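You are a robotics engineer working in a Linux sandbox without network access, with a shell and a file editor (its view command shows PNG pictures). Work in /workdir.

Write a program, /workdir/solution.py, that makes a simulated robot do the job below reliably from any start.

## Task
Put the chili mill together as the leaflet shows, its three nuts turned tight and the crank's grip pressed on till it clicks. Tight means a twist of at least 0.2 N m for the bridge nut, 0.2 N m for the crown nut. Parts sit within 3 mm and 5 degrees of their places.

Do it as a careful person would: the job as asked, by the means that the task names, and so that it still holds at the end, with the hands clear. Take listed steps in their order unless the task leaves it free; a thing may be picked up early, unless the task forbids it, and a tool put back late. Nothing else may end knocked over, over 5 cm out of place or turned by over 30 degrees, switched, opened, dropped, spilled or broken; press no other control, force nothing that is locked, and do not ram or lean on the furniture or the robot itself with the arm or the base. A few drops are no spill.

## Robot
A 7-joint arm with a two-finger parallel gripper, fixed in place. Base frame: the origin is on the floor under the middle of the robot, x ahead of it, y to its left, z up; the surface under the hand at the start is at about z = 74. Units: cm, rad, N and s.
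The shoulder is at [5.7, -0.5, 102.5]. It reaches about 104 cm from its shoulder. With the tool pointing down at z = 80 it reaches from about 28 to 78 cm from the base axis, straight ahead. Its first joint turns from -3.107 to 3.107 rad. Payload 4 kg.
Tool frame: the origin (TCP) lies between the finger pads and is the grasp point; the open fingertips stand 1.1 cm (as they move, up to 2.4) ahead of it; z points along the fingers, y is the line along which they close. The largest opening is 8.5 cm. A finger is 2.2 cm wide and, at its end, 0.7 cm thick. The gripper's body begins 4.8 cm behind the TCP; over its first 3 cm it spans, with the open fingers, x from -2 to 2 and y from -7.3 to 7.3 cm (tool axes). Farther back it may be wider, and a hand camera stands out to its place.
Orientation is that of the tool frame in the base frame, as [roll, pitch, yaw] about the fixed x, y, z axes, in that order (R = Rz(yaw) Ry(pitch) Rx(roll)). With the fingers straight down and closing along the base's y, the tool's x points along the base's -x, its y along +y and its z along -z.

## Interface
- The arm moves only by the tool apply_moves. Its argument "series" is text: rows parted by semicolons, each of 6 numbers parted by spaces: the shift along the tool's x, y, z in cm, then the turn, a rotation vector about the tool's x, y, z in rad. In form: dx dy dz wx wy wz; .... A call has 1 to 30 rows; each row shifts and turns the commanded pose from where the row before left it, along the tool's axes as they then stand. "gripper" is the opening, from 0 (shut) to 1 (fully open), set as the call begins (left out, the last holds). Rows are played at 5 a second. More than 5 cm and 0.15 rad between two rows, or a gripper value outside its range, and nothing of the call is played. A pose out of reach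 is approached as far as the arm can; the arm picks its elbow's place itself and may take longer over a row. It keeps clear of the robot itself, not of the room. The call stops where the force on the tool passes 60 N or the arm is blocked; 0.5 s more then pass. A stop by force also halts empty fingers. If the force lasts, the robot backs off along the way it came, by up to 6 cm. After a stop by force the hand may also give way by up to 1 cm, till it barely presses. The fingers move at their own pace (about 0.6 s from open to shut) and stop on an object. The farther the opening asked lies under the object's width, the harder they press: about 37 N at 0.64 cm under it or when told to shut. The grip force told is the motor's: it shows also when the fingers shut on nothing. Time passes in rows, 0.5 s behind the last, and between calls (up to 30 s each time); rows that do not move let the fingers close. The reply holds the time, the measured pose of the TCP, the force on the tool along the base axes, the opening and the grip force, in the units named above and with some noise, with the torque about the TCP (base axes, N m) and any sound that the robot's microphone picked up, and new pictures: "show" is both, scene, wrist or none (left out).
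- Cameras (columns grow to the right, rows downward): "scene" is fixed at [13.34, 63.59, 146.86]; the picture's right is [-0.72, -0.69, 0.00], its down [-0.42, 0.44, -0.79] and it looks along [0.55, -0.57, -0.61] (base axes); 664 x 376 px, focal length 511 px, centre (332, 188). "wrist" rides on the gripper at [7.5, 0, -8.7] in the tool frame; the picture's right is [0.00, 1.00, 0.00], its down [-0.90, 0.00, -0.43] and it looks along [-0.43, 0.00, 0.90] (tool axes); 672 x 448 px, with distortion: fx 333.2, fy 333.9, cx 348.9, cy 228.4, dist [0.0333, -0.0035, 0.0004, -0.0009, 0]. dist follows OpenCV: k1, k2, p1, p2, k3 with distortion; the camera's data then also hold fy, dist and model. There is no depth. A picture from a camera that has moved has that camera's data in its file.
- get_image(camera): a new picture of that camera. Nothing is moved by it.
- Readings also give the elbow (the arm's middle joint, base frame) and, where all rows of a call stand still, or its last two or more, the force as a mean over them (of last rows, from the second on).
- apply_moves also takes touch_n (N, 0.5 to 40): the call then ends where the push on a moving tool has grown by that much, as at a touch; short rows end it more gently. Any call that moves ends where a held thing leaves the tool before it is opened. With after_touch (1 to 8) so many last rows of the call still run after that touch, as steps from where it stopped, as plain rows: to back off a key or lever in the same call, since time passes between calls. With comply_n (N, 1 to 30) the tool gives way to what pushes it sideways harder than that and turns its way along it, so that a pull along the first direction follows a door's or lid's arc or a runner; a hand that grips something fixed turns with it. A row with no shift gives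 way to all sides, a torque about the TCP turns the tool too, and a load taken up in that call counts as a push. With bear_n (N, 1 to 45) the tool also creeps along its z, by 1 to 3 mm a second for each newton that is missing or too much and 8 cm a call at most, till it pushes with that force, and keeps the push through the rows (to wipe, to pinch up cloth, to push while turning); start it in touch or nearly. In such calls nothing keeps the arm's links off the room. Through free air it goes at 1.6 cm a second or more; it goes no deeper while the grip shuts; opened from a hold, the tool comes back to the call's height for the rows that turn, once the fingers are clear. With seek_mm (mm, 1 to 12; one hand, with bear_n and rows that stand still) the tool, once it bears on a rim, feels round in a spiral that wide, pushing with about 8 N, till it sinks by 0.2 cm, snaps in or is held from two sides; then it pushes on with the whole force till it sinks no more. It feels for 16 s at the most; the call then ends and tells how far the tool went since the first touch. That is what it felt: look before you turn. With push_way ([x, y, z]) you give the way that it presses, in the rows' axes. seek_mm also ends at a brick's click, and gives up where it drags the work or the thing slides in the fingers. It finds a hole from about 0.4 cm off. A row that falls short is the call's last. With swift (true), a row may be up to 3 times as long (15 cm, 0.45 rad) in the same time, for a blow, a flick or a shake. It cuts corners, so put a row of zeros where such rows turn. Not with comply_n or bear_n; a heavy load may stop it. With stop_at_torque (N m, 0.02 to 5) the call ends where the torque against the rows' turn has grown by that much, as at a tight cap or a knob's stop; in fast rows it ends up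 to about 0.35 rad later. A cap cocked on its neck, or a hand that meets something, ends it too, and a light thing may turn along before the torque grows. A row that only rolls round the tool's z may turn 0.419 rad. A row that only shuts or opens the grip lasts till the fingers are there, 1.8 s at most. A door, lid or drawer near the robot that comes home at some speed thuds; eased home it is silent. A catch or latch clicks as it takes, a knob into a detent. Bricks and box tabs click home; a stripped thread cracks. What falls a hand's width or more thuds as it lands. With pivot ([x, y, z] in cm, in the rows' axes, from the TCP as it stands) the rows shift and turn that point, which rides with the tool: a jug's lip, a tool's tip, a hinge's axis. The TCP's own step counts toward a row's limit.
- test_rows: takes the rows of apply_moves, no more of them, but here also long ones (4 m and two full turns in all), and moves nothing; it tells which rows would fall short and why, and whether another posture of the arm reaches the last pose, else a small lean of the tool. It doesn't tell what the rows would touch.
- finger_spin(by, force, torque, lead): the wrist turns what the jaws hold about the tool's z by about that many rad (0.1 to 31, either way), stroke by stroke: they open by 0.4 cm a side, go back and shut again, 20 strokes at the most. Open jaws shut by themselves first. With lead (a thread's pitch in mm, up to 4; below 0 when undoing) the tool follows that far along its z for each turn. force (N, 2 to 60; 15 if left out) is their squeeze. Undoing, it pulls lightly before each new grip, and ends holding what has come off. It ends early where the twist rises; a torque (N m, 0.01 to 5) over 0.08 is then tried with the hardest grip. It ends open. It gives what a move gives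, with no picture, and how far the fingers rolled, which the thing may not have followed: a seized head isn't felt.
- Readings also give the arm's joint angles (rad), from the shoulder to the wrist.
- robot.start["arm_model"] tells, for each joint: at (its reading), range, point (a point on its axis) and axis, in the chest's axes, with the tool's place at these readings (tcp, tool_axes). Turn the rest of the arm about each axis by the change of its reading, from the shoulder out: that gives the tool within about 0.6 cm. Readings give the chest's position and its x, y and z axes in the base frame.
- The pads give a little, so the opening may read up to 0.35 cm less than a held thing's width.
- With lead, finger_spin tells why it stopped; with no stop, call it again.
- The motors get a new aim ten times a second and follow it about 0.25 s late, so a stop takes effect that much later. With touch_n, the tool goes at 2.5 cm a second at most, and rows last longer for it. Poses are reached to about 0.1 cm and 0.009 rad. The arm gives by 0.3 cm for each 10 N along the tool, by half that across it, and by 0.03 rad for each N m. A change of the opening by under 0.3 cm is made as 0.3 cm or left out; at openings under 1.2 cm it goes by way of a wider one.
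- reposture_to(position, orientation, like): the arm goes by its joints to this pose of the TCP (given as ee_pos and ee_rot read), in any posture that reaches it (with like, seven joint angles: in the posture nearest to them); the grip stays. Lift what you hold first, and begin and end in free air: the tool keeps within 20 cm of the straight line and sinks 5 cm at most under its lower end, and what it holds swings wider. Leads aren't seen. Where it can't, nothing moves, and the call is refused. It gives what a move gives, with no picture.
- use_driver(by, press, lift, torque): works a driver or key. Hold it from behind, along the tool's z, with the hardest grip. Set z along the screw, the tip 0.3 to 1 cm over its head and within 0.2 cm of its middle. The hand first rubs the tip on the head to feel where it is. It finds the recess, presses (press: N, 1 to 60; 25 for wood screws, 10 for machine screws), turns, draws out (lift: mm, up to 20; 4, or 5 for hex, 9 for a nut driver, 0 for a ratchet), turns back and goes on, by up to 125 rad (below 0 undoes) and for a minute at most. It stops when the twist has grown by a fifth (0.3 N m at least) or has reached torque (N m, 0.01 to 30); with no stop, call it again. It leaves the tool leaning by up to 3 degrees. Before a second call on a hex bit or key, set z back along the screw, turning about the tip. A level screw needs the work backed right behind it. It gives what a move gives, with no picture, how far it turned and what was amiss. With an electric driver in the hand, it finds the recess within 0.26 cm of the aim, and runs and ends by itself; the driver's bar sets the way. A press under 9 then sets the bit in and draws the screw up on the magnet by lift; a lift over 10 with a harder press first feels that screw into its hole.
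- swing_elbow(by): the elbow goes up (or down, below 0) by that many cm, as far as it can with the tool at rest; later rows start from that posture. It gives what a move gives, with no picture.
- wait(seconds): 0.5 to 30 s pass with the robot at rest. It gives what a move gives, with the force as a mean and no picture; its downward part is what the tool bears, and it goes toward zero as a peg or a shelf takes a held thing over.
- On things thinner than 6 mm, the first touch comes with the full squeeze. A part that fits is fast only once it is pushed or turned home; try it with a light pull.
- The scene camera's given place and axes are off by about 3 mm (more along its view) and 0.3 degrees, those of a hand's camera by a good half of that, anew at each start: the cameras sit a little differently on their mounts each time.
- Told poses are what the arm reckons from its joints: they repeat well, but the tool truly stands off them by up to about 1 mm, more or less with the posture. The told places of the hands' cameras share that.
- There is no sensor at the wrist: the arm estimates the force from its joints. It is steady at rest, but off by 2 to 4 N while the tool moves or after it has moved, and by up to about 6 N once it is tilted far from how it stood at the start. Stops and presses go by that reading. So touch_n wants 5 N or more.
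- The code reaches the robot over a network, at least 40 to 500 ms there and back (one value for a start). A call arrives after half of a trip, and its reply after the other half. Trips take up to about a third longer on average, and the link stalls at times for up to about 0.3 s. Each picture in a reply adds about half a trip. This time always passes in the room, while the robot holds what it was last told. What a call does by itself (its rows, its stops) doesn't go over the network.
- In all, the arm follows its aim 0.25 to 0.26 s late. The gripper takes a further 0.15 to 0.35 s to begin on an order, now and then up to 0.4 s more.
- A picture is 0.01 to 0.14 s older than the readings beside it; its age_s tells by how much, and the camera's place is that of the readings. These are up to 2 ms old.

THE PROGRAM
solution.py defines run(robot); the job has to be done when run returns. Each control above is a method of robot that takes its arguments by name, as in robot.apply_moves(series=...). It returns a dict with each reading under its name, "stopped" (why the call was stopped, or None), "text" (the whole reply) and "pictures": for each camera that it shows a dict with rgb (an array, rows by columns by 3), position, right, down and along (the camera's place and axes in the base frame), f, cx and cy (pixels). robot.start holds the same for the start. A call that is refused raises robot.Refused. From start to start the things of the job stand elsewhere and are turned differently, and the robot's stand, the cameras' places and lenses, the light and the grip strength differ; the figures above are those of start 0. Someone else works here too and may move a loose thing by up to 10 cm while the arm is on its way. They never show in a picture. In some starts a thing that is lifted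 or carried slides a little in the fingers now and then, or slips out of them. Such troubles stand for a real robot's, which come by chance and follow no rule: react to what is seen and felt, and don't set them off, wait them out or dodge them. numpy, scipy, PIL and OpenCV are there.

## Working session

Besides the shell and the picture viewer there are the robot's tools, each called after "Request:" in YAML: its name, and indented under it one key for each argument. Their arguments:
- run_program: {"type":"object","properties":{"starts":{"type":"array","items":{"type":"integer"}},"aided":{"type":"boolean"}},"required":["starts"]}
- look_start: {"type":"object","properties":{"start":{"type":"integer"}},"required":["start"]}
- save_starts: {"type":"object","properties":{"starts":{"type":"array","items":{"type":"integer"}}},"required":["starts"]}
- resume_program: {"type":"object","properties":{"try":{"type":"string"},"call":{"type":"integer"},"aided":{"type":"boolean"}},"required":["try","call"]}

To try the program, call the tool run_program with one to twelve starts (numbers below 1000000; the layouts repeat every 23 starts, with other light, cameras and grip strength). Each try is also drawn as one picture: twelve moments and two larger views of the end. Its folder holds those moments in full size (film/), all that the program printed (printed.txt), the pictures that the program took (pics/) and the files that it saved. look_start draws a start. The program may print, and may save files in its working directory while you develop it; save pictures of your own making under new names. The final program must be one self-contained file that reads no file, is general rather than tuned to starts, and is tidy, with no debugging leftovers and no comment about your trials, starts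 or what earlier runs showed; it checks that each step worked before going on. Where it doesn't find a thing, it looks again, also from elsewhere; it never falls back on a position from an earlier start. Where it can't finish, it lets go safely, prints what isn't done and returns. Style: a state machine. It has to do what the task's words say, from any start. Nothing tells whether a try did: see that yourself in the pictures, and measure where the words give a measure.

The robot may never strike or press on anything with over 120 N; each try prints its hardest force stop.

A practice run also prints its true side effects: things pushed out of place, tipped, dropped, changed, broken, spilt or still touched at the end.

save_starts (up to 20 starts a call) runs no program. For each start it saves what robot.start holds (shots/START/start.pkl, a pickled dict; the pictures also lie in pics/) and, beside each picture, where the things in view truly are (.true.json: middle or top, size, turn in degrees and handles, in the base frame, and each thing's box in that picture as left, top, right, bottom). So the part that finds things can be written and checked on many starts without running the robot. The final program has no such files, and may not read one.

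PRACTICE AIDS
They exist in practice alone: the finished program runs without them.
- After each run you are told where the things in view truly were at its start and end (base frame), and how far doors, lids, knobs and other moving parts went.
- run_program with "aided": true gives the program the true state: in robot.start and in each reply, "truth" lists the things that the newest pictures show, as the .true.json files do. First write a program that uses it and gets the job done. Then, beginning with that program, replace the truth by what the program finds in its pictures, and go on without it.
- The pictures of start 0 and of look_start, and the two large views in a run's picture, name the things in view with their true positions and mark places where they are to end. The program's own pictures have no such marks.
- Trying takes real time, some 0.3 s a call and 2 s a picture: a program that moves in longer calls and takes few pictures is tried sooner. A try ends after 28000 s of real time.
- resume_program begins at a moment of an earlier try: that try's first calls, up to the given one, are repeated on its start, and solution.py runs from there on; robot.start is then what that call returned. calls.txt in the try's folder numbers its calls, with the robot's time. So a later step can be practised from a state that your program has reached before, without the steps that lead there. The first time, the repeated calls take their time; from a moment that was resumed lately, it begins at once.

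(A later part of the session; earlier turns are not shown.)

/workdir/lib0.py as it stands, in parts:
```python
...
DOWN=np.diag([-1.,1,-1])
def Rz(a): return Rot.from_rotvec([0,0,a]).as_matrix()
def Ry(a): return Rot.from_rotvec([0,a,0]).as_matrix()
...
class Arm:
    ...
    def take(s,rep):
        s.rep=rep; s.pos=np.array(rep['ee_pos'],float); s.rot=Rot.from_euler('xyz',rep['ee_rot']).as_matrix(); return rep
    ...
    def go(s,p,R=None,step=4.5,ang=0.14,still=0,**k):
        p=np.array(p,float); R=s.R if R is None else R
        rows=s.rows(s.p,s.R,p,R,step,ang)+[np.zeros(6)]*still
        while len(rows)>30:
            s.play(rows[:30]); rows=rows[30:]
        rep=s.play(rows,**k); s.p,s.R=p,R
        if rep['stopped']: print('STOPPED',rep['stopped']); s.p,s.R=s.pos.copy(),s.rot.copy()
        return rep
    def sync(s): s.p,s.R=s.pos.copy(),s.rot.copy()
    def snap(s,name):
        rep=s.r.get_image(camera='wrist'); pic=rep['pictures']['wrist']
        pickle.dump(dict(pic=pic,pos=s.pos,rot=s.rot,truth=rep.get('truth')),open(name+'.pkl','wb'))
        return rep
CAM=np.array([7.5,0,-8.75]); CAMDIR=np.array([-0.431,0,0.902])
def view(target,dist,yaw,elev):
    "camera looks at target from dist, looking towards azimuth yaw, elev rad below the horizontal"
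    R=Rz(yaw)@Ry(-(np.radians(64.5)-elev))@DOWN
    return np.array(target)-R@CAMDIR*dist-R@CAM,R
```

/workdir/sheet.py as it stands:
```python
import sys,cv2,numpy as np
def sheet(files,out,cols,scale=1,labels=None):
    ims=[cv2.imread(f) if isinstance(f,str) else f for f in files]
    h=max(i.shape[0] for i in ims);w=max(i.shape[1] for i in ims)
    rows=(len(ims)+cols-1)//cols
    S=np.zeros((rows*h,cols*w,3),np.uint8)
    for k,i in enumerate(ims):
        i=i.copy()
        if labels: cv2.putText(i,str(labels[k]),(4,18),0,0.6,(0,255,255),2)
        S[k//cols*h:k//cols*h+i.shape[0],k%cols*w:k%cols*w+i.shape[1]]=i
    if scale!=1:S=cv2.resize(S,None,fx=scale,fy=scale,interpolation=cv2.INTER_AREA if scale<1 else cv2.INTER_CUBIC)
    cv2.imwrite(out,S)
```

View /workdir/v/a.png

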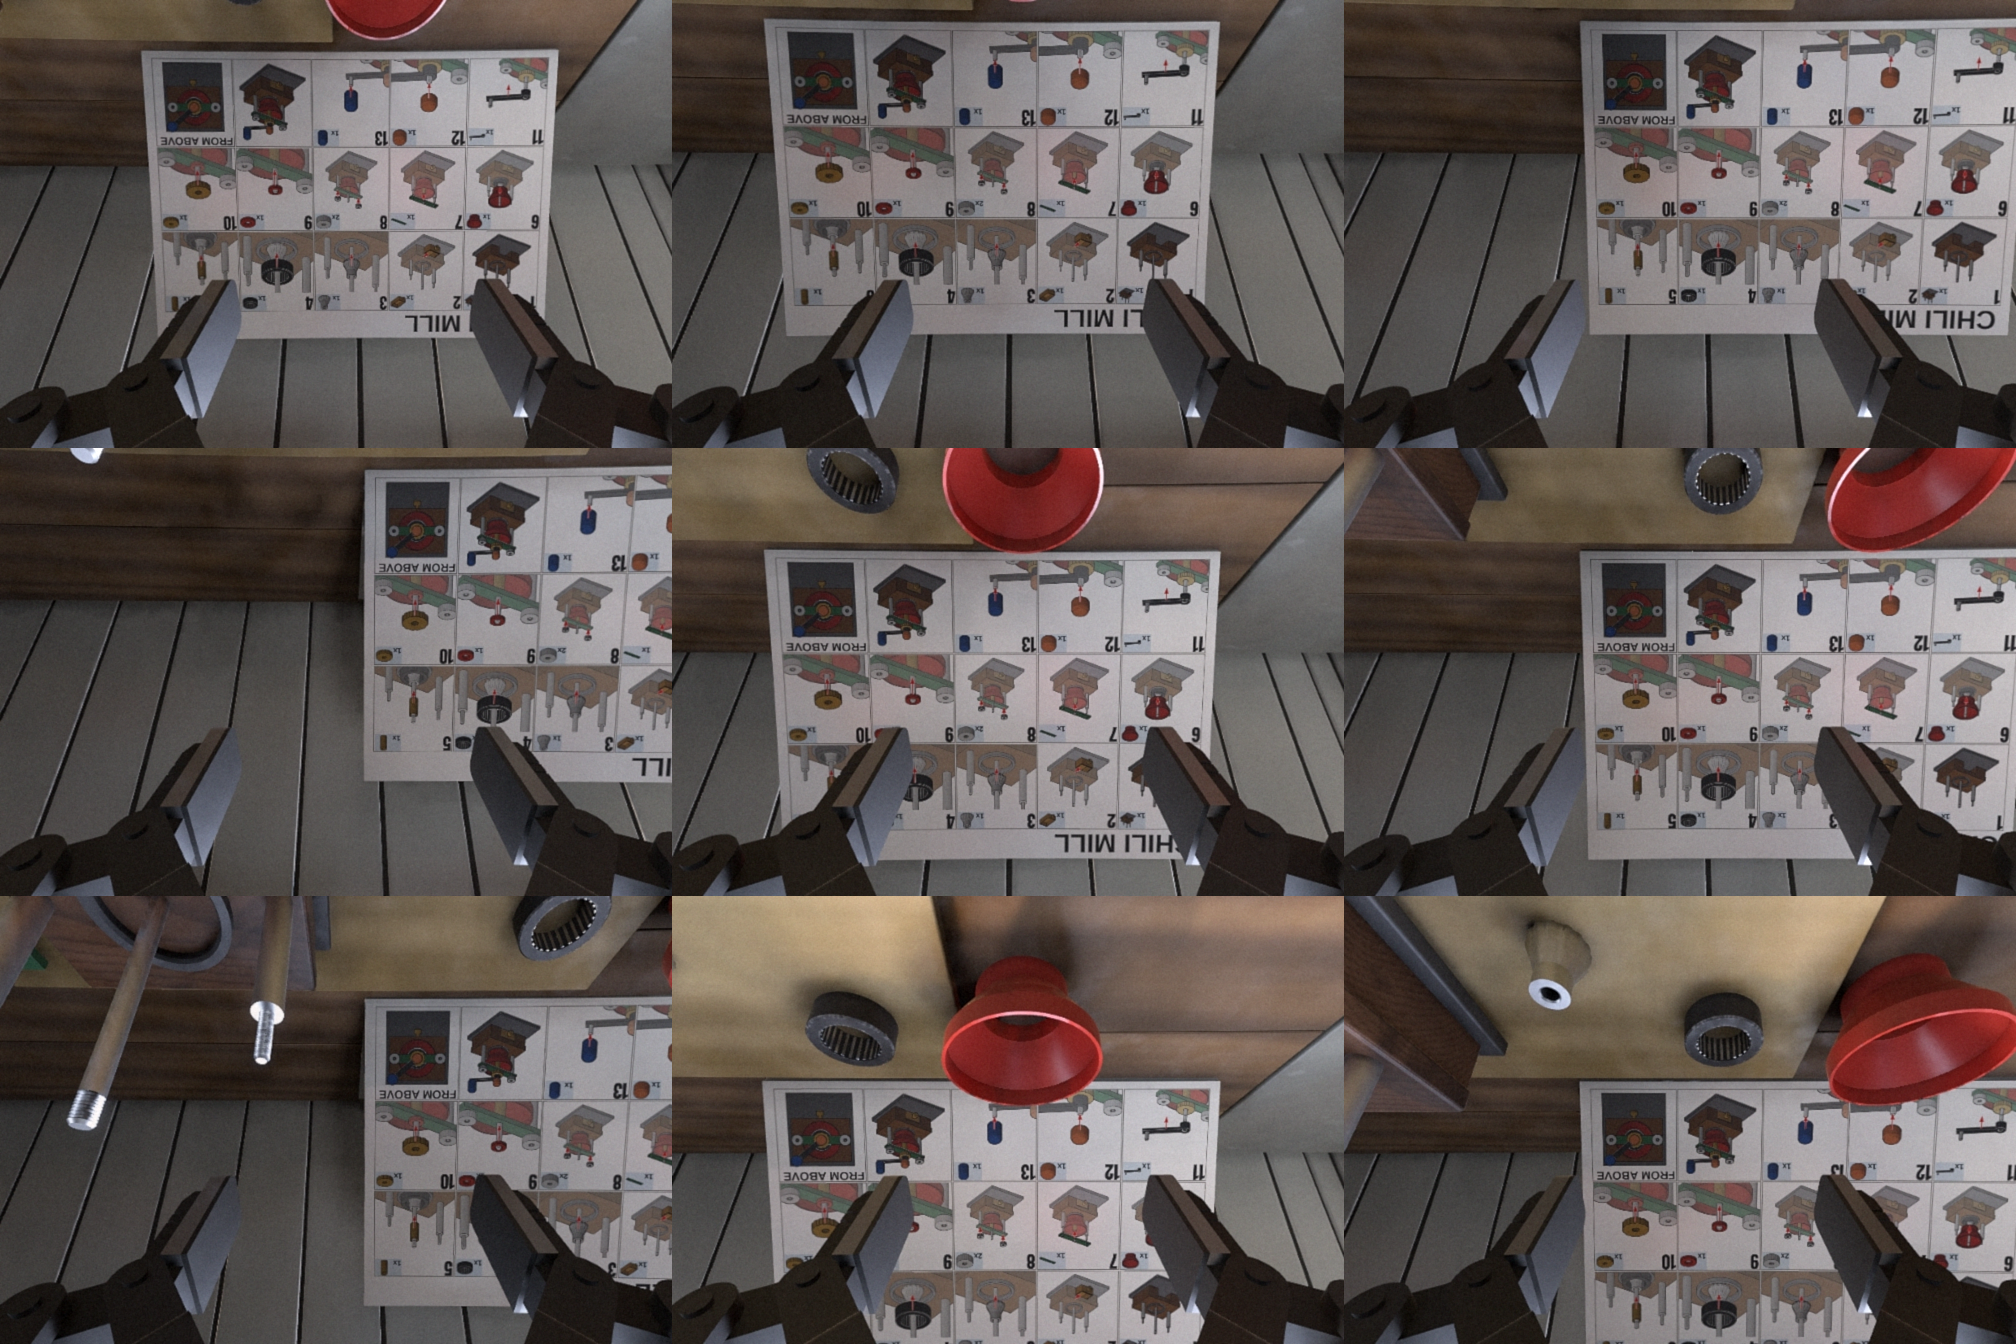

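```bash
cd /workdir; cat >> lib0.py <<'E'
class Kin:
    def __init__(s,start):
        m=start['arm_model']; s.at=np.array(m['at']); s.rng=np.array(m['range']); s.pt=np.array(m['point']); s.ax=np.array(m['axis'])
        s.ax/=np.linalg.norm(s.ax,axis=1)[:,None]
        s.tcp=np.array(m['tcp']); s.T=np.array(m['tool_axes']).T; s.c=np.array(start['chest position']); s.C=np.array(start['chest axes']).T
    def fk(s,q):
        R=s.C.copy(); t=s.c.copy(); P=[];A=[]
        for i in range(7):
            P.append(R@s.pt[i]+t); A.append(R@s.ax[i])
            r=Rot.from_rotvec(s.ax[i]*(q[i]-s.at[i])).as_matrix()
            t=t+R@(s.pt[i]-r@s.pt[i]); R=R@r
        return R@s.tcp+t,R@s.T,np.array(P),np.array(A)
    def ik(s,p,R,q,rest=None,n=100):
        q=np.array(q,float)
        for k in range(n):
            pp,RR,P,A=s.fk(q)
            e=np.r_[p-pp,30*Rot.from_matrix(R@RR.T).as_rotvec()]
            J=np.r_[np.cross(A,pp-P).T,30*A.T]
            Ji=J.T@np.linalg.inv(J@J.T+1.0*np.eye(6)); d=Ji@e
            if rest is not None and k<n-15: d+=0.2*(np.eye(7)-Ji@J)@rest(q)
            d*=min(1,0.3/max(1e-9,np.abs(d).max()))
            q=np.clip(q+d,s.rng[:,0]+0.02,s.rng[:,1]-0.02)
        return q,np.linalg.norm(e)
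E
python3 - <<'E'
from lib0 import *
s=pickle.load(open('shots/0/start.pkl','rb'));K=Kin(s)
np.set_printoptions(precision=2,suppress=True,linewidth=150)
print(K.fk([0.197, 0.302, 0.288, 1.264, -0.08, 1.588, -3.063])[:2])
print(K.fk([1.204, 0.979, 1.461, 1.283, -1.026, 0.955, -3.06])[:2])
print(K.fk([0]*7))
rest=lambda q:np.array([0,0,-q[2],0,0,0,0])
for z in (76,85,95,100,110):
  for x in (25,30,35,50,70,75,78,80,82,84):
    q,e=K.ik(np.array([x,0,z]),Rz(np.pi)@DOWN,[0,.5,0,1.2,0,1.4,0],rest);print(x,z,q,round(e,2))
for i in range(23):
    s=pickle.load(open(f'shots/{i}/start.pkl','rb'));print(i,s['ee_pos'],s['joint angles'])
E
```

```text
(array([ 49.9 ,   0.03, 112.11]), array([[-1., -0., -0.],
       [-0.,  1., -0.],
       [ 0., -0., -1.]]))
(array([ 70.69,  30.81, 103.24]), array([[-0.77,  0.  ,  0.64],
       [ 0.  ,  1.  , -0.  ],
       [-0.64,  0.  , -0.77]]))
(array([  5.99,   0.13, 206.93]), array([[-1.,  0., -0.],
       [-0., -1., -0.],
       [-0., -0.,  1.]]), array([[  6.  ,  -0.01,  89.63],
       [  6.  ,  -0.54, 102.47],
       [  6.  ,  -1.19, 123.51],
       [  6.  ,  -0.55, 144.55],
       [  6.  ,   0.09, 165.39],
       [  6.  ,   0.11, 175.98],
       [  5.99,   0.13, 192.73]]), array([[ 0.,  0.,  1.],
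       [-0.,  1.,  0.],
       [ 0.,  0., -1.],
       [-0.,  1.,  0.],
       [ 0.,  0., -1.],
       [-0.,  1.,  0.],
       [ 0.,  0., -1.]]))
25 76 [-0.01  0.51  0.    2.51  0.01 -0.05 -0.01] 11.89
30 76 [-0.01  0.55 -0.    2.51  0.02  0.06 -0.01] 1.18
35 76 [-0.01  0.58 -0.    2.37  0.01  0.2  -0.  ] 0.0
50 76 [-0.    0.73 -0.    1.88 -0.    0.54  0.  ] 0.0
70 76 [-0.    1.07  0.    1.03 -0.    1.04  0.  ] 0.0
75 76 [-0.    1.21  0.    0.7  -0.    1.23  0.  ] 0.0
78 76 [-0.    1.34  0.    0.39 -0.    1.41  0.  ] 0.0
80 76 [-0.    1.55  0.07  0.05 -0.07  1.7  -0.  ] 8.66
82 76 [-0.04  1.71  0.2   0.05 -0.22  2.02 -0.1 ] 31.65
84 76 [-0.05  1.78  0.23  0.05 -0.26  2.02 -0.16] 37.61
25 85 [-0.02  0.12 -0.02  2.51  0.    0.46  0.  ] 3.5
30 85 [-0.01  0.22 -0.    2.43 -0.    0.5   0.01] 0.0
35 85 [-0.    0.3  -0.    2.29 -0.    0.55  0.  ] 0.0
50 85 [-0.    0.55 -0.    1.82 -0.    0.78  0.  ] 0.0
70 85 [-0.    0.96  0.    0.96 -0.    1.22  0.  ] 0.0
75 85 [-0.    1.12  0.    0.6  -0.    1.42  0.  ] 0.0
78 85 [-0.    1.31  0.    0.17 -0.    1.66  0.  ] 0.0
80 85 [-0.03  1.54  0.16  0.05 -0.18  2.02 -0.05] 22.95
82 85 [-0.04  1.63  0.2   0.05 -0.23  2.02 -0.11] 29.81
84 85 [-0.06  1.69  0.23  0.05 -0.26  2.02 -0.16] 35.77
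25 95 [-0.01 -0.16 -0.    2.34 -0.    0.96  0.01] 0.0
30 95 [-0.01 -0.03 -0.    2.24 -0.    0.94  0.01] 0.0
35 95 [-0.    0.08 -0.    2.11 -0.    0.94  0.  ] 0.0
50 95 [-0.    0.4  -0.    1.67 -0.    1.07  0.  ] 0.0
70 95 [-0.    0.89  0.    0.78 -0.    1.48  0.  ] 0.0
75 95 [-0.    1.13  0.    0.27 -0.    1.75  0.  ] 0.0
78 95 [-0.02  1.41  0.15  0.05 -0.17  2.02 -0.05] 18.73
80 95 [-0.04  1.5   0.19  0.05 -0.22  2.02 -0.1 ] 25.75
82 95 [-0.06  1.56  0.21  0.05 -0.26  2.02 -0.15] 31.81
84 95 [-0.07  1.62  0.23  0.05 -0.29  2.02 -0.2 ] 37.27
25 100 [-0.01 -0.24 -0.    2.21 -0.    1.16  0.01] 0.0
30 100 [-0.01 -0.11 -0.    2.12 -0.    1.13  0.01] 0.0
35 100 [-0.    0.02 -0.    2.   -0.    1.12  0.  ] 0.0
50 100 [-0.    0.35 -0.    1.58 -0.    1.21  0.  ] 0.0
70 100 [-0.    0.89  0.    0.62 -0.    1.63  0.  ] 0.0
75 100 [-0.01  1.27  0.11  0.05 -0.12  2.02 -0.02] 10.79
78 100 [-0.04  1.41  0.17  0.05 -0.21  2.02 -0.08] 22.43
80 100 [-0.05  1.48  0.2   0.05 -0.25  2.02 -0.13] 28.61
82 100 [-0.07  1.54  0.22  0.05 -0.28  2.02 -0.19] 34.16
84 100 [-0.08  1.6   0.24  0.05 -0.31  2.02 -0.24] 39.28
25 110 [-0.01 -0.3  -0.    1.92 -0.    1.52  0.01] 0.0
30 110 [-0.01 -0.17 -0.    1.84 -0.    1.48  0.01] 0.0
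35 110 [-0.   -0.05 -0.    1.74 -0.    1.46  0.  ] 0.0
50 110 [-0.    0.3  -0.    1.32 -0.    1.52  0.  ] 0.0
70 110 [-0.01  1.1   0.08  0.05 -0.09  2.02 -0.01] 6.86
75 110 [-0.05  1.32  0.18  0.05 -0.23  2.02 -0.11] 23.49
78 110 [-0.07  1.41  0.21  0.05 -0.28  2.02 -0.18] 31.42
80 110 [-0.08  1.47  0.22  0.05 -0.31  2.02 -0.23] 36.28
82 110 [-0.09  1.52  0.24  0.05 -0.33  2.02 -0.28] 40.88
84 110 [-0.1   1.56  0.25  0.05 -0.35  2.02 -0.33] 45.28
0 [43.03, -33.19, 109.11] [-0.572, 0.45, 0.279, 1.14, -0.119, 1.566, -2.313]
1 [43.76, 13.84, 105.16] [-0.389, 0.417, -1.084, 1.548, 0.372, 1.403, 2.421]
2 [43.15, 15.91, 105.1] [-0.049, 0.29, -0.6, 1.555, 0.166, 1.347, 2.574]
3 [45.97, 0.72, 111.92] [2.241, -0.665, 1.424, 1.421, 0.674, 1.777, 2.447]
4 [35.45, -36.18, 104.32] [-0.661, 0.391, 0.347, 1.393, -0.133, 1.381, -2.133]
5 [45.97, 14.88, 105.43] [-0.23, 0.407, -0.871, 1.471, 0.312, 1.407, 2.492]
6 [46.57, 2.8, 109.67] [-0.757, 0.586, -1.471, 1.412, 0.585, 1.644, 2.498]
7 [41.68, 19.29, 110.04] [-0.012, 0.288, -0.695, 1.414, 0.183, 1.504, 2.466]
8 [-5.36, -37.25, 110.1] [-1.862, 0.182, 0.01, 1.478, -0.002, 1.482, -1.269]
9 [38.04, 25.81, 112.56] [0.644, 0.234, -0.042, 1.335, 0.009, 1.573, 2.459]
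10 [29.88, -40.72, 101.8] [-1.037, 0.412, 0.01, 1.426, -0.003, 1.302, -2.094]
11 [51.07, -14.14, 103.52] [0.168, 0.459, 0.756, 1.403, -0.314, 1.398, -2.553]
12 [42.99, -16.22, 105.66] [0.248, 0.291, 0.895, 1.578, -0.232, 1.384, -2.471]
13 [44.62, -30.98, 107.54] [-0.426, 0.457, 0.433, 1.199, -0.187, 1.524, -2.313]
14 [42.82, 16.73, 112.33] [-0.054, 0.276, -0.663, 1.347, 0.169, 1.574, 2.553]
15 [41.06, -20.79, 112.61] [-0.202, 0.227, 0.449, 1.36, -0.098, 1.578, -2.503]
16 [45.25, -8.29, 109.25] [0.038, 0.211, 0.321, 1.477, -0.066, 1.464, -2.859]
17 [26.42, -38.53, 109.36] [-0.78, 0.304, 0.44, 1.363, -0.127, 1.503, -1.93]
18 [48.28, 24.91, 104.41] [0.274, 0.482, -0.429, 1.279, 0.197, 1.421, 2.454]
19 [45.94, -2.69, 105.36] [2.149, -0.775, 1.403, 1.604, 0.766, 1.662, 2.423]
20 [30.64, -38.49, 101.92] [-1.002, 0.377, 0.003, 1.477, 0.0, 1.288, -2.136]
21 [43.54, -32.56, 105.79] [-0.48, 0.463, 0.398, 1.241, -0.173, 1.47, -2.283]
22 [43.86, -32.06, 106.31] [-0.485, 0.457, 0.37, 1.23, -0.159, 1.482, -2.306]
```

```bash
cd /workdir; cat >> lib0.py <<'E'
FWD=np.diag([1.,-1,-1])
def repost(a,K,p,R):
    q,e=K.ik(np.array(p,float),R,[-np.arctan2(p[1],p[0]-6),.5,0,1.2,0,1.4,0],lambda q:np.array([0,0,-q[2],0,0,0,0]))
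    a.take(a.r.reposture_to(position=[float(v) for v in p],orientation=[float(v) for v in Rot.from_matrix(R).as_euler('xyz')],like=[float(v) for v in q])); a.sync()
    print('repost',np.round(q,2),e,a.rep['joint angles'],a.pos,a.rep['time_s'])
def viewf(target,dist,az,elev):
    "camera on top; looks towards azimuth az, elev rad below the horizontal"
    R=Rz(az)@Ry(-(np.radians(115.5)-elev))@FWD
    return np.array(target)-R@CAMDIR*dist-R@CAM,R
def go2(a,p,R=None,**k):
    rep=a.go(p,R,**k)
    if np.linalg.norm(a.pos-a.p)>0.6: print('SHORT',p,a.pos,rep['text']); a.sync()
    return rep
E
cat > e1.py <<'E'
def run(robot):
    a=Arm(robot); K=Kin(robot.start)
    repost(a,K,[50,20,112],FWD)
    k=0
    for z,x in ((97,94.5),(89,91),(81,87.5)):
        for y in (45,31,18):
            p,R=viewf([x,y,z-1.5],17,0,np.radians(40))
            go2(a,p,R,still=1); print(p,a.pos,a.rep['joint angles']); k+=1; a.snap('l%d'%k)
        go2(a,a.p+[-3,10,0])
    go2(a,[60,25,112],FWD)
    # case from several sides
    for az,el,t,d in ((0,35,[69,-0.8,84],26),(0,15,[69,-0.8,88],22),(0,20,[69.3,-0.8,92],14),(0,60,[69.3,-0.8,88],20),(0,90,[69.3,-0.8,88],20),(-50,45,[69.3,-0.8,85],24),(50,45,[69.3,-0.8,85],24),(0,30,[64,-0.8,79],17)):
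        p,R=viewf(t,d,np.radians(az),np.radians(el))
        if p[2]<84: print('skip',p); continue
        go2(a,[a.p[0]-5,a.p[1],108]); go2(a,[p[0]-5,p[1],108],R)
        go2(a,p,R,still=1); k+=1; print(k,p,a.pos); a.snap('l%d'%k)
E
cat lib0.py e1.py > solution.py; python3 - <<'E'
from lib0 import *
for az,el,t,d in ((0,35,[69,-0.8,84],26),(0,15,[69,-0.8,88],22),(0,20,[69.3,-0.8,92],14),(0,60,[69.3,-0.8,88],20),(0,90,[69.3,-0.8,88],20),(-50,45,[69.3,-0.8,85],24),(50,45,[69.3,-0.8,85],24),(0,30,[64,-0.8,79],17)):
    p,R=viewf(t,d,np.radians(az),np.radians(el));print(p,R[:,2])
print(viewf([87.5,31,79.5],17,0,np.radians(40)))
E
```

```text
[55.11129551 -0.8        90.08170434] [ 0.9862856   0.         -0.16504761]
[57.73057924 -0.8        87.92709031] [0.98325491 0.         0.18223553]
[65.58036342 -0.8        90.16905934] [0.9953962  0.         0.09584575]
[62.27824269 -0.8        94.18493527] [ 0.82412619  0.         -0.56640624]
[66.31144743 -0.8        96.86718972] [ 0.4305111   0.         -0.90258528]
[62.09509444  7.78647208 91.98631327] [ 0.60591827 -0.72210528 -0.33380686]
[62.09509444 -9.38647208 91.98631327] [ 0.60591827  0.72210528 -0.33380686]
[57.42272285 -0.8        79.34410799] [ 0.99691733  0.         -0.0784591 ]
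(array([81.0824002, 31.       , 80.9810124]), array([[ 0.25038   ,  0.        ,  0.96814764],
       [ 0.        , -1.        ,  0.        ],
       [ 0.96814764,  0.        , -0.25038   ]]))
```

```bash
cd /workdir; sed -i 's/p,R=viewf(\[x,y,z-1.5\],17,0,np.radians(40))/p,R=viewf([x,y,z-1.5],18,0,np.radians(40 if z>85 else 58))/' e1.py; cat lib0.py e1.py > solution.py
```

```text
(no output)
```

Request:
run_program:
  starts: [0]
  aided: true

```text
start 0: the program ran to its end; ended at 76 s after 51 calls; force stops 0; side effects: none; picture: runs/005_start0/film.png
truly, at the start (base frame, cm): mill case middle [67.2, -0.8, 84.3], turned -90.0 degrees; spice till middle [45.6, 4.6, 75.5], turned 1.0 degrees; cone burr middle [68.7, 13.2, 76.8], turned -90.0 degrees; ring burr middle [74.0, 22.3, 76.2], turned 62.0 degrees; spacer sleeve middle [54.1, 30.1, 75.7], turned -58.0 degrees; mill hopper middle [72.9, 33.4, 76.9], turned -98.0 degrees; mill bridge middle [76.7, -21.3, 76.6], turned -90.0 degrees; thrust washer middle [60.7, -26.8, 76.2], turned -90.0 degrees; setting collar middle [46.6, -29.3, 74.5], turned 47.0 degrees; mill crank middle [69.2, -19.7, 77.0], turned -90.0 degrees; bridge nut middle [44.4, -11.3, 74.7], turned 30.0 degrees; bridge nut middle [58.0, -16.3, 75.9], turned 87.0 degrees; crown nut middle [44.3, -16.3, 75.1], turned 166.0 degrees; crank grip middle [54.3, -9.8, 76.6], turned -146.0 degrees
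truly, at the end (base frame, cm): mill case middle [67.2, -0.8, 84.3], turned -90.0 degrees; spice till middle [45.6, 4.6, 75.5], turned 1.0 degrees; cone burr middle [68.7, 13.2, 76.8], turned -90.0 degrees; ring burr middle [74.0, 22.3, 76.2], turned 62.0 degrees; spacer sleeve middle [54.1, 30.1, 75.7], turned -58.0 degrees; mill hopper middle [72.9, 33.4, 76.9], turned -98.0 degrees; mill bridge middle [76.7, -21.3, 76.6], turned -90.0 degrees; thrust washer middle [60.7, -26.8, 76.2], turned -90.0 degrees; setting collar middle [46.6, -29.3, 74.5], turned 47.0 degrees; mill crank middle [69.2, -19.7, 77.0], turned -90.0 degrees; bridge nut middle [44.4, -11.3, 74.7], turned 30.0 degrees; bridge nut middle [58.0, -16.3, 75.9], turned 87.0 degrees; crown nut middle [44.3, -16.3, 75.1], turned 166.0 degrees; crank grip middle [54.3, -9.8, 76.6], turned -146.0 degrees; mill board middle [65.2, -0.8, 75.2], turned -90.0 degrees
far as the arm can: row 1 (row 1: joint 4, 7 at its end (1 is at the shoulder); short by 2.3 cm and 0.0 rad)
joints allow a turn about the tool's z of: [0.0, -6.109]
chest position: [0.0, -0.02, 102.47]
chest axes: [[1.0, 0.0, 0.0], [0.0, 1.0, 0.0001], [0.0, -0.0001, 1.0]]
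SHORT [np.float64(60.580363415926726), np.float64(-0.8), 108] [ 51.36   3.05 107.72] time_s: 48.8
ee_pos: [51.36, 3.05, 107.72]
ee_rot: [3.14, -1.195, -0.003]
ft_force: [1.9, -1.4, 1.0]
torque: [-0.21, 0.39, -0.06]
width: 8.51
finger_force: 0.2
joint angles: [-1.075, -0.035, -1.189, 2.527, 2.958, 0.569, -3.061]
elbow: [4.21, 1.4, 144.51]
out of reach, approached as far as the arm can: row 1 (row 1: joint 4, 7 at its end (1 is at the shoulder); short by 1.7 cm and 0.087 rad)
joints allow a turn about the tool's z of: [1.222, -6.109]
chest position: [0.0, -0.01, 102.47]
chest axes: [[1.0, 0.0, 0.0], [0.0, 1.0, 0.0], [0.0, 0.0, 1.0]]
SHORT [65.58036342 -0.8        90.16905934] [ 51.56   2.96 107.58] time_s: 50.7
ee_pos: [51.56, 2.96, 107.58]
ee_rot: [3.135, -1.206, 0.0]
ft_force: [1.6, -0.6, 2.0]
torque: [-0.02, 0.35, 0.09]
width: 8.51
finger_force: 0.2
joint angles: [-1.258, 0.115, -1.489, 2.534, 2.714, 0.668, -2.772]
elbow: [6.22, -4.31, 144.41]
out of reach, approached as far as the arm can: row 1 (row 1: joint 4 at its end (1 is at the shoulder); short by 3.6 cm and 0.07 rad)
joints allow a turn about the tool's z of: [1.222, -5.934]
chest position: [0.0, -0.01, 102.47]
chest axes: [[1.0, 0.0, 0.0], [0.0, 1.0, 0.0], [0.0, 0.0, 1.0]]
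12 [65.58036342 -0.8        90.16905934] [ 51.56   2.96 107.58]
SHORT [np.float64(46.56), np.float64(2.96), 108] [ 51.27   3.01 107.69] time_s: 52.1
ee_pos: [51.27, 3.01, 107.69]
ee_rot: [-3.129, -1.199, -0.017]
ft_force: [2.5, 0.3, 2.3]
torque: [-0.18, 0.3, -0.16]
width: 8.51
finger_force: 0.0
joint angles: [-1.332, 0.197, -1.635, 2.531, 2.573, 0.703, -2.615]
elbow: [6.59, -7.7, 143.91]
out of reach, approached as far as the arm can: row 1 (row 1: joint 4 at its end (1 is at the shoulder); short by 2.2 cm and 0.0 rad)
joints allow a turn about the tool's z of: [1.222, -5.934]
chest position: [0.0, -0.01, 102.47]
chest axes: [[1.0, 0.0, 0.0], [0.0, 1.0, 0.0], [0.0, 0.0, 1.0]]
13 [62.27824269 -0.8        94.18493527] [62.24 -0.86 94.17]
14 [66.31144743 -0.8        96.86718972] [66.3  -0.93 96.83]
15 [62.09509444  7.78647208 91.98631327] [62.05  7.71 91.9 ]
16 [62.09509444 -9.38647208 91.98631327] [62.03 -9.54 92.  ]
skip [57.42272285 -0.8        79.34410799]
```

```bash
cd /workdir; head -3 runs/005_start0/printed.txt; python3 -c "
from sheet import *
import glob
f=sorted(glob.glob('runs/005_start0/pics/*wrist.png'))
sheet(f[1:10],'v/a.png',3,1);sheet(f[13:],'v/b.png',2,1.4)"
```

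```text
repost [ 0.42  0.41 -0.    1.09 -0.    1.63 -0.42] 1.161080680381621e-14 [0.424, 0.414, -0.003, 1.094, 0.005, 1.632, -0.428] [ 50.01  20.02 112.01] 6.2
[87.31704481 45.         97.6241268 ] [87.26 45.01 97.58] [0.974, 1.288, 0.86, 0.785, 0.642, 0.377, -1.592]
[87.31704481 31.         97.6241268 ] [87.27 30.97 97.56] [1.047, 1.295, 1.225, 1.272, 0.592, -0.131, -1.758]
```

View /workdir/v/a.png

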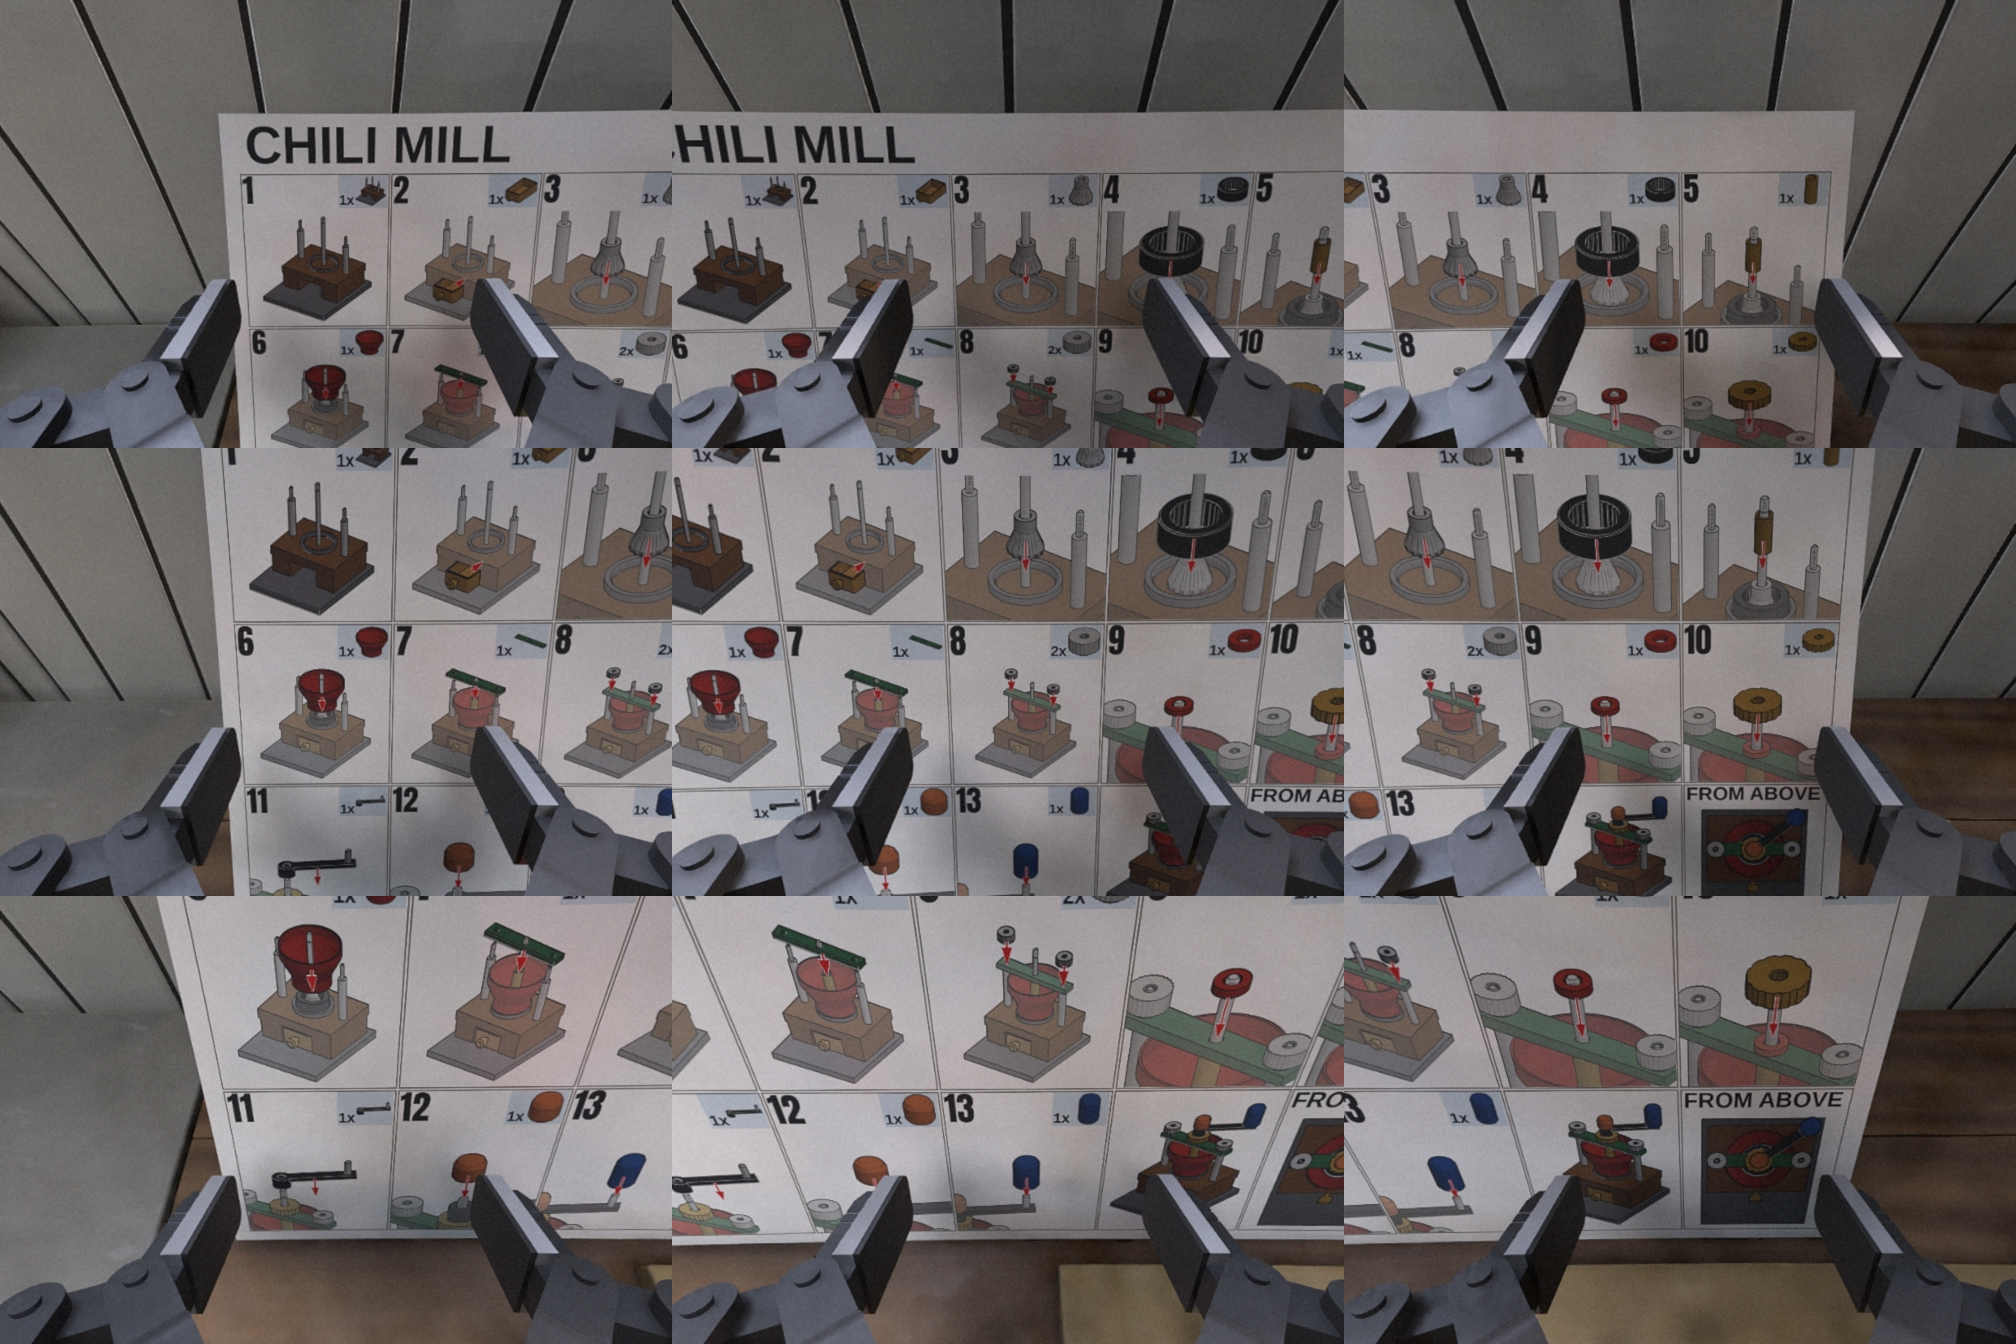

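View /workdir/v/b.png

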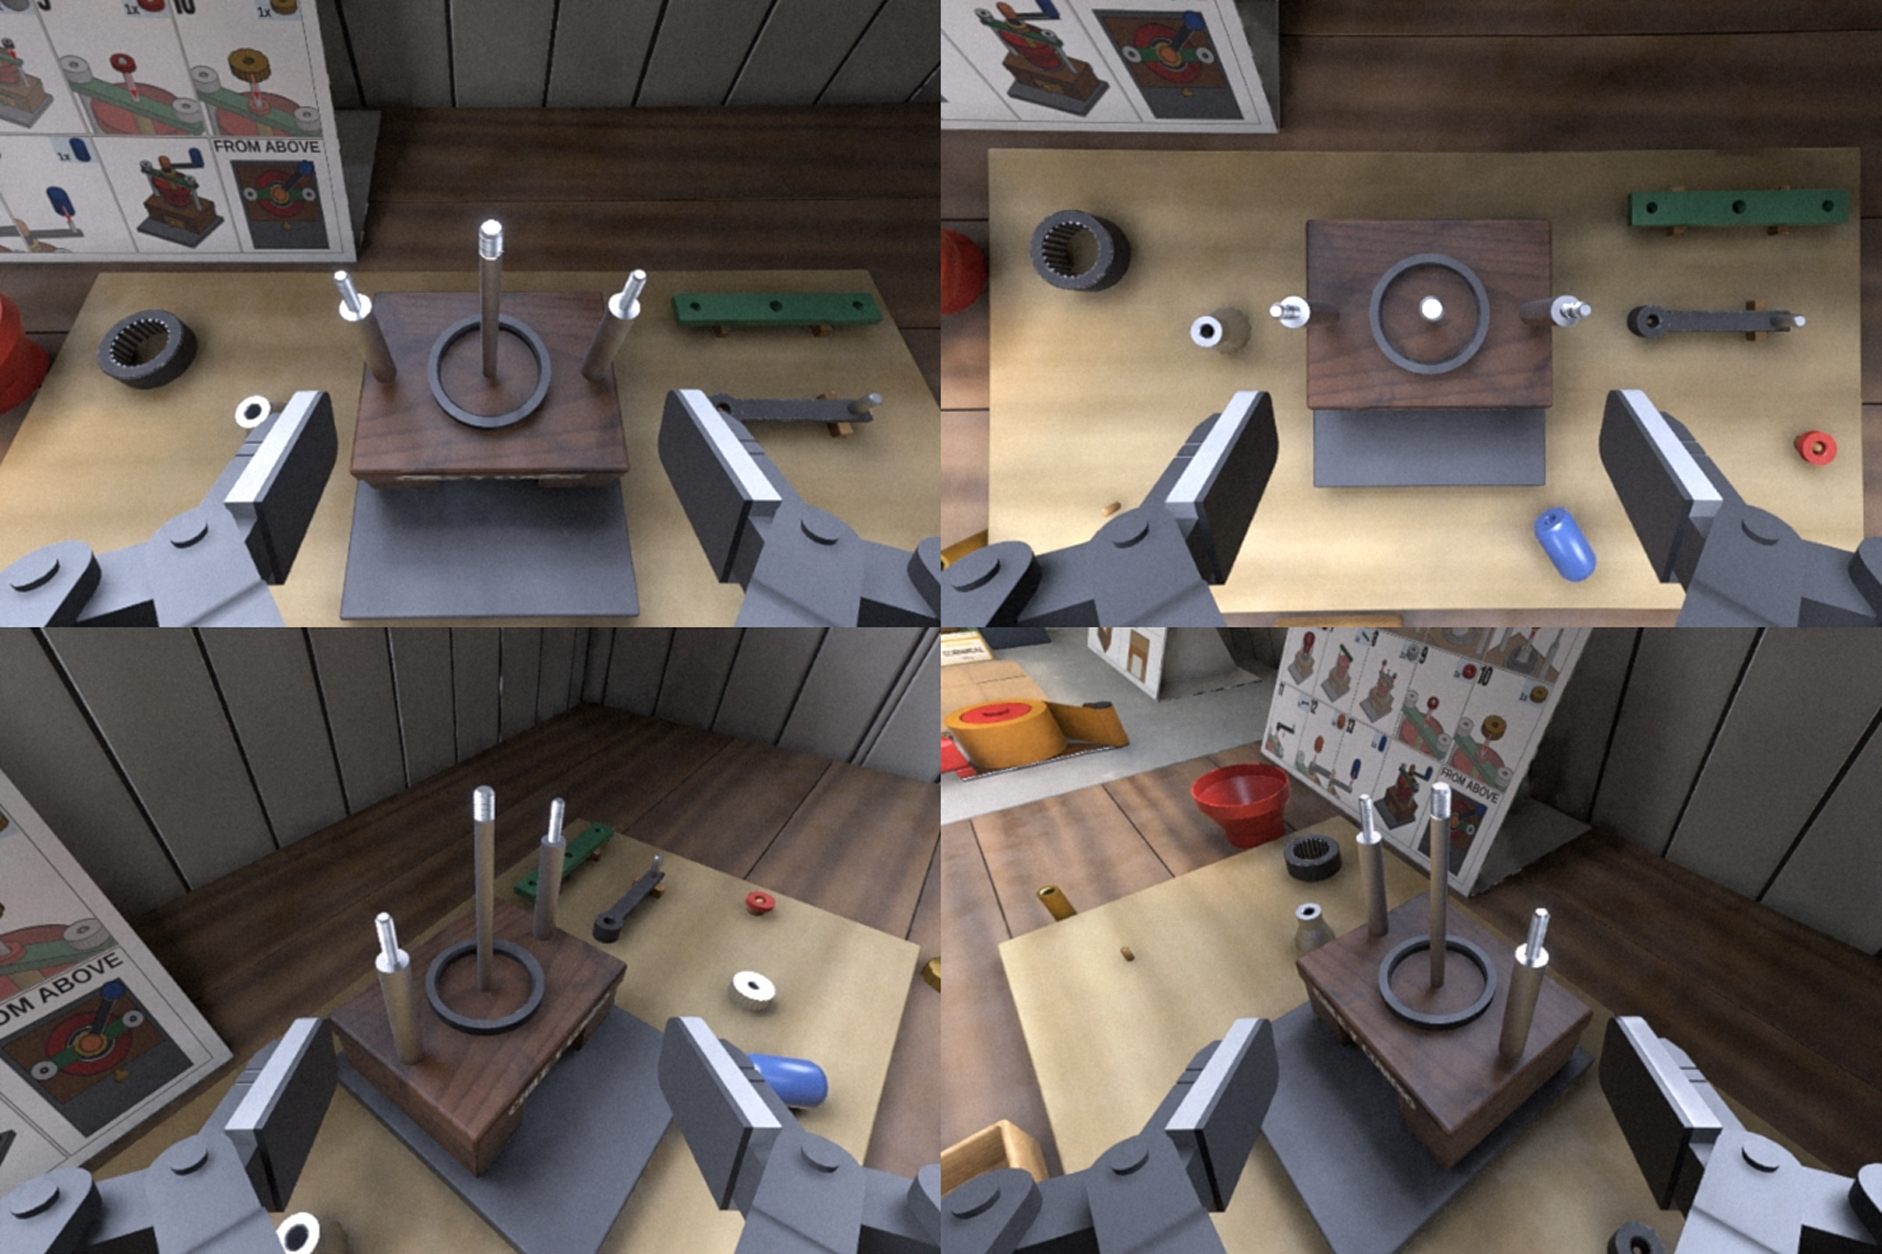

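```bash
cd /workdir
cat > e1.py <<'E'
def run(robot):
    a=Arm(robot); K=Kin(robot.start)
    repost(a,K,[50,20,105],FWD)
    p,R=viewf([87.3,14.5,80],13.5,0,np.radians(42)); go2(a,[70,18,105],R); go2(a,p,R,still=1); a.snap('above')
    go2(a,[68,18,105],R); repost(a,K,[50,20,105],FWD)
    P=dict(cone=([68.7,13.2,76.8],-30),ring=([74,22.3,76.2],-20),hopper=([72.9,33.4,76.9],-20),sleeve=([54.1,30.1,75.7],-50),till=([45.6,4.6,75.5],-90),tillb=([45.6,1,75.5],90),tillc=([45.6,4.6,75.5],40),
      nut=([44.4,-11.3,74.7],40),crown=([44.3,-16.3,75.1],40),grip=([54.3,-9.8,76.6],40),collar=([46.6,-29.3,74.5],40),washer=([60.7,-26.8,76.2],40),crank=([69.2,-19.7,77],20),bridge=([76.7,-21.3,76.6],20))
    for n,(c,az) in P.items():
        big=n in('hopper','till','tillb','tillc','bridge','crank')
        for el in (80,55,22):
            p,R=view(c,18 if big else 15.5,np.radians(az),np.radians(el))
            if el==80:
                go2(a,[a.p[0],a.p[1],99]); repost(a,K,[p[0],p[1],99],R)
            go2(a,p,R,still=1); a.snap(f'{n}{el}')
        p,R=view(c,18,np.radians(az),np.radians(55)); go2(a,p+[0,0,3],R)
    # case, low views
    for n,t,d,az,el in (('caseA',[63,-0.8,78],20,-25,20),('caseB',[63,-0.8,78],20,25,20),('caseC',[69,-0.8,88],22,25,12)):
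        p,R=view(t,d,np.radians(az),np.radians(el))
        go2(a,[a.p[0],a.p[1],99]); repost(a,K,[p[0]-3,p[1],99],R); go2(a,p,R,still=1); a.snap(n); go2(a,a.p+[-3,0,3])
    for n,az in (('topA',0),('topB',90),('topC',-90)):
        p,R=view([69.3,-0.8,90],16,np.radians(180+az),np.radians(64.5))
        go2(a,[a.p[0],a.p[1],99]); repost(a,K,p+[0,0,3],R); go2(a,p,R,still=1); a.snap(n)
E
cat lib0.py e1.py > solution.py; python3 -c "import pkgutil;print([m.name for m in pkgutil.iter_modules() if 'site-packages' in str(m.module_finder)])"; which gcc g++ cc clang; python3 -c "import cv2,numpy,scipy;print(cv2.__version__,numpy.__version__,scipy.__version__)"
```

```text
['OpenGL', 'PIL', 'absl', 'etils', 'fsspec', 'glfw', 'importlib_resources', 'mujoco', 'numpy', 'scipy', 'typing_extensions', 'zipp']
4.12.0 2.3.5 1.16.1which: no gcc in (/usr/local/sbin:/usr/local/bin:/usr/sbin:/usr/bin:/sbin:/bin)
which: no g++ in (/usr/local/sbin:/usr/local/bin:/usr/sbin:/usr/bin:/sbin:/bin)
which: no cc in (/usr/local/sbin:/usr/local/bin:/usr/sbin:/usr/bin:/sbin:/bin)
which: no clang in (/usr/local/sbin:/usr/local/bin:/usr/sbin:/usr/bin:/sbin:/bin)
```

Request:
run_program:
  starts: [0]

```text
start 0: the program crashed; ended at 23 s after 8 calls; force stops 0; side effects: none; picture: runs/006_start0/film.png
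truly, at the start (base frame, cm): mill case middle [67.2, -0.8, 84.3], turned -90.0 degrees; spice till middle [45.6, 4.6, 75.5], turned 1.0 degrees; cone burr middle [68.7, 13.2, 76.8], turned -90.0 degrees; ring burr middle [74.0, 22.3, 76.2], turned 62.0 degrees; spacer sleeve middle [54.1, 30.1, 75.7], turned -58.0 degrees; mill hopper middle [72.9, 33.4, 76.9], turned -98.0 degrees; mill bridge middle [76.7, -21.3, 76.6], turned -90.0 degrees; thrust washer middle [60.7, -26.8, 76.2], turned -90.0 degrees; setting collar middle [46.6, -29.3, 74.5], turned 47.0 degrees; mill crank middle [69.2, -19.7, 77.0], turned -90.0 degrees; bridge nut middle [44.4, -11.3, 74.7], turned 30.0 degrees; bridge nut middle [58.0, -16.3, 75.9], turned 87.0 degrees; crown nut middle [44.3, -16.3, 75.1], turned 166.0 degrees; crank grip middle [54.3, -9.8, 76.6], turned -146.0 degrees
truly, at the end (base frame, cm): mill case middle [67.2, -0.8, 84.3], turned -90.0 degrees; spice till middle [45.6, 4.6, 75.5], turned 1.0 degrees; cone burr middle [68.7, 13.2, 76.8], turned -90.0 degrees; ring burr middle [74.0, 22.3, 76.2], turned 62.0 degrees; spacer sleeve middle [54.1, 30.1, 75.7], turned -58.0 degrees; mill hopper middle [72.9, 33.4, 76.9], turned -98.0 degrees; mill bridge middle [76.7, -21.3, 76.6], turned -90.0 degrees; thrust washer middle [60.7, -26.8, 76.2], turned -90.0 degrees; setting collar middle [46.6, -29.3, 74.5], turned 47.0 degrees; mill crank middle [69.2, -19.7, 77.0], turned -90.0 degrees; bridge nut middle [44.4, -11.3, 74.7], turned 30.0 degrees; bridge nut middle [58.0, -16.3, 75.9], turned 87.0 degrees; crown nut middle [44.3, -16.3, 75.1], turned 166.0 degrees; crank grip middle [54.3, -9.8, 76.6], turned -146.0 degrees; mill board middle [65.2, -0.8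, 75.2], turned -90.0 degrees
repost [ 0.42  0.42 -0.    1.3  -0.    1.41 -0.42] 2.135993748884882e-14 [0.408, 0.422, -0.023, 1.307, 0.007, 1.408, -0.429] [ 50.    20.01 104.94] 6.2
repost [ 0.42  0.42 -0.    1.3  -0.    1.41 -0.42] 2.135993748884882e-14 [0.435, 0.422, 0.019, 1.304, -0.01, 1.414, -0.419] [ 50.03  20.03 105.07] 22.2
Traceback (most recent call last):
  File "solution.py", line 87, in run
    go2(a,[a.p[0],a.p[1],99]); repost(a,K,[p[0],p[1],99],R)
                               ~~~~~~^^^^^^^^^^^^^^^^^^^^^^
  File "solution.py", line 65, in repost
    a.take(a.r.reposture_to(position=[float(v) for v in p],orientation=[float(v) for v in Rot.from_matrix(R).as_euler('xyz')],like=[float(v) for v in q])); a.sync()
           ~~~~~~~~~~~~~~~~^^^^^^^^^^^^^^^^^^^^^^^^^^^^^^^^^^^^^^^^^^^^^^^^^^^^^^^^^^^^^^^^^^^^^^^^^^^^^^^^^^^^^^^^^^^^^^^^^^^^^^^^^^^^^^^^^^^^^^^^^^^^^^
Refused: it found no way there; nothing moved
```

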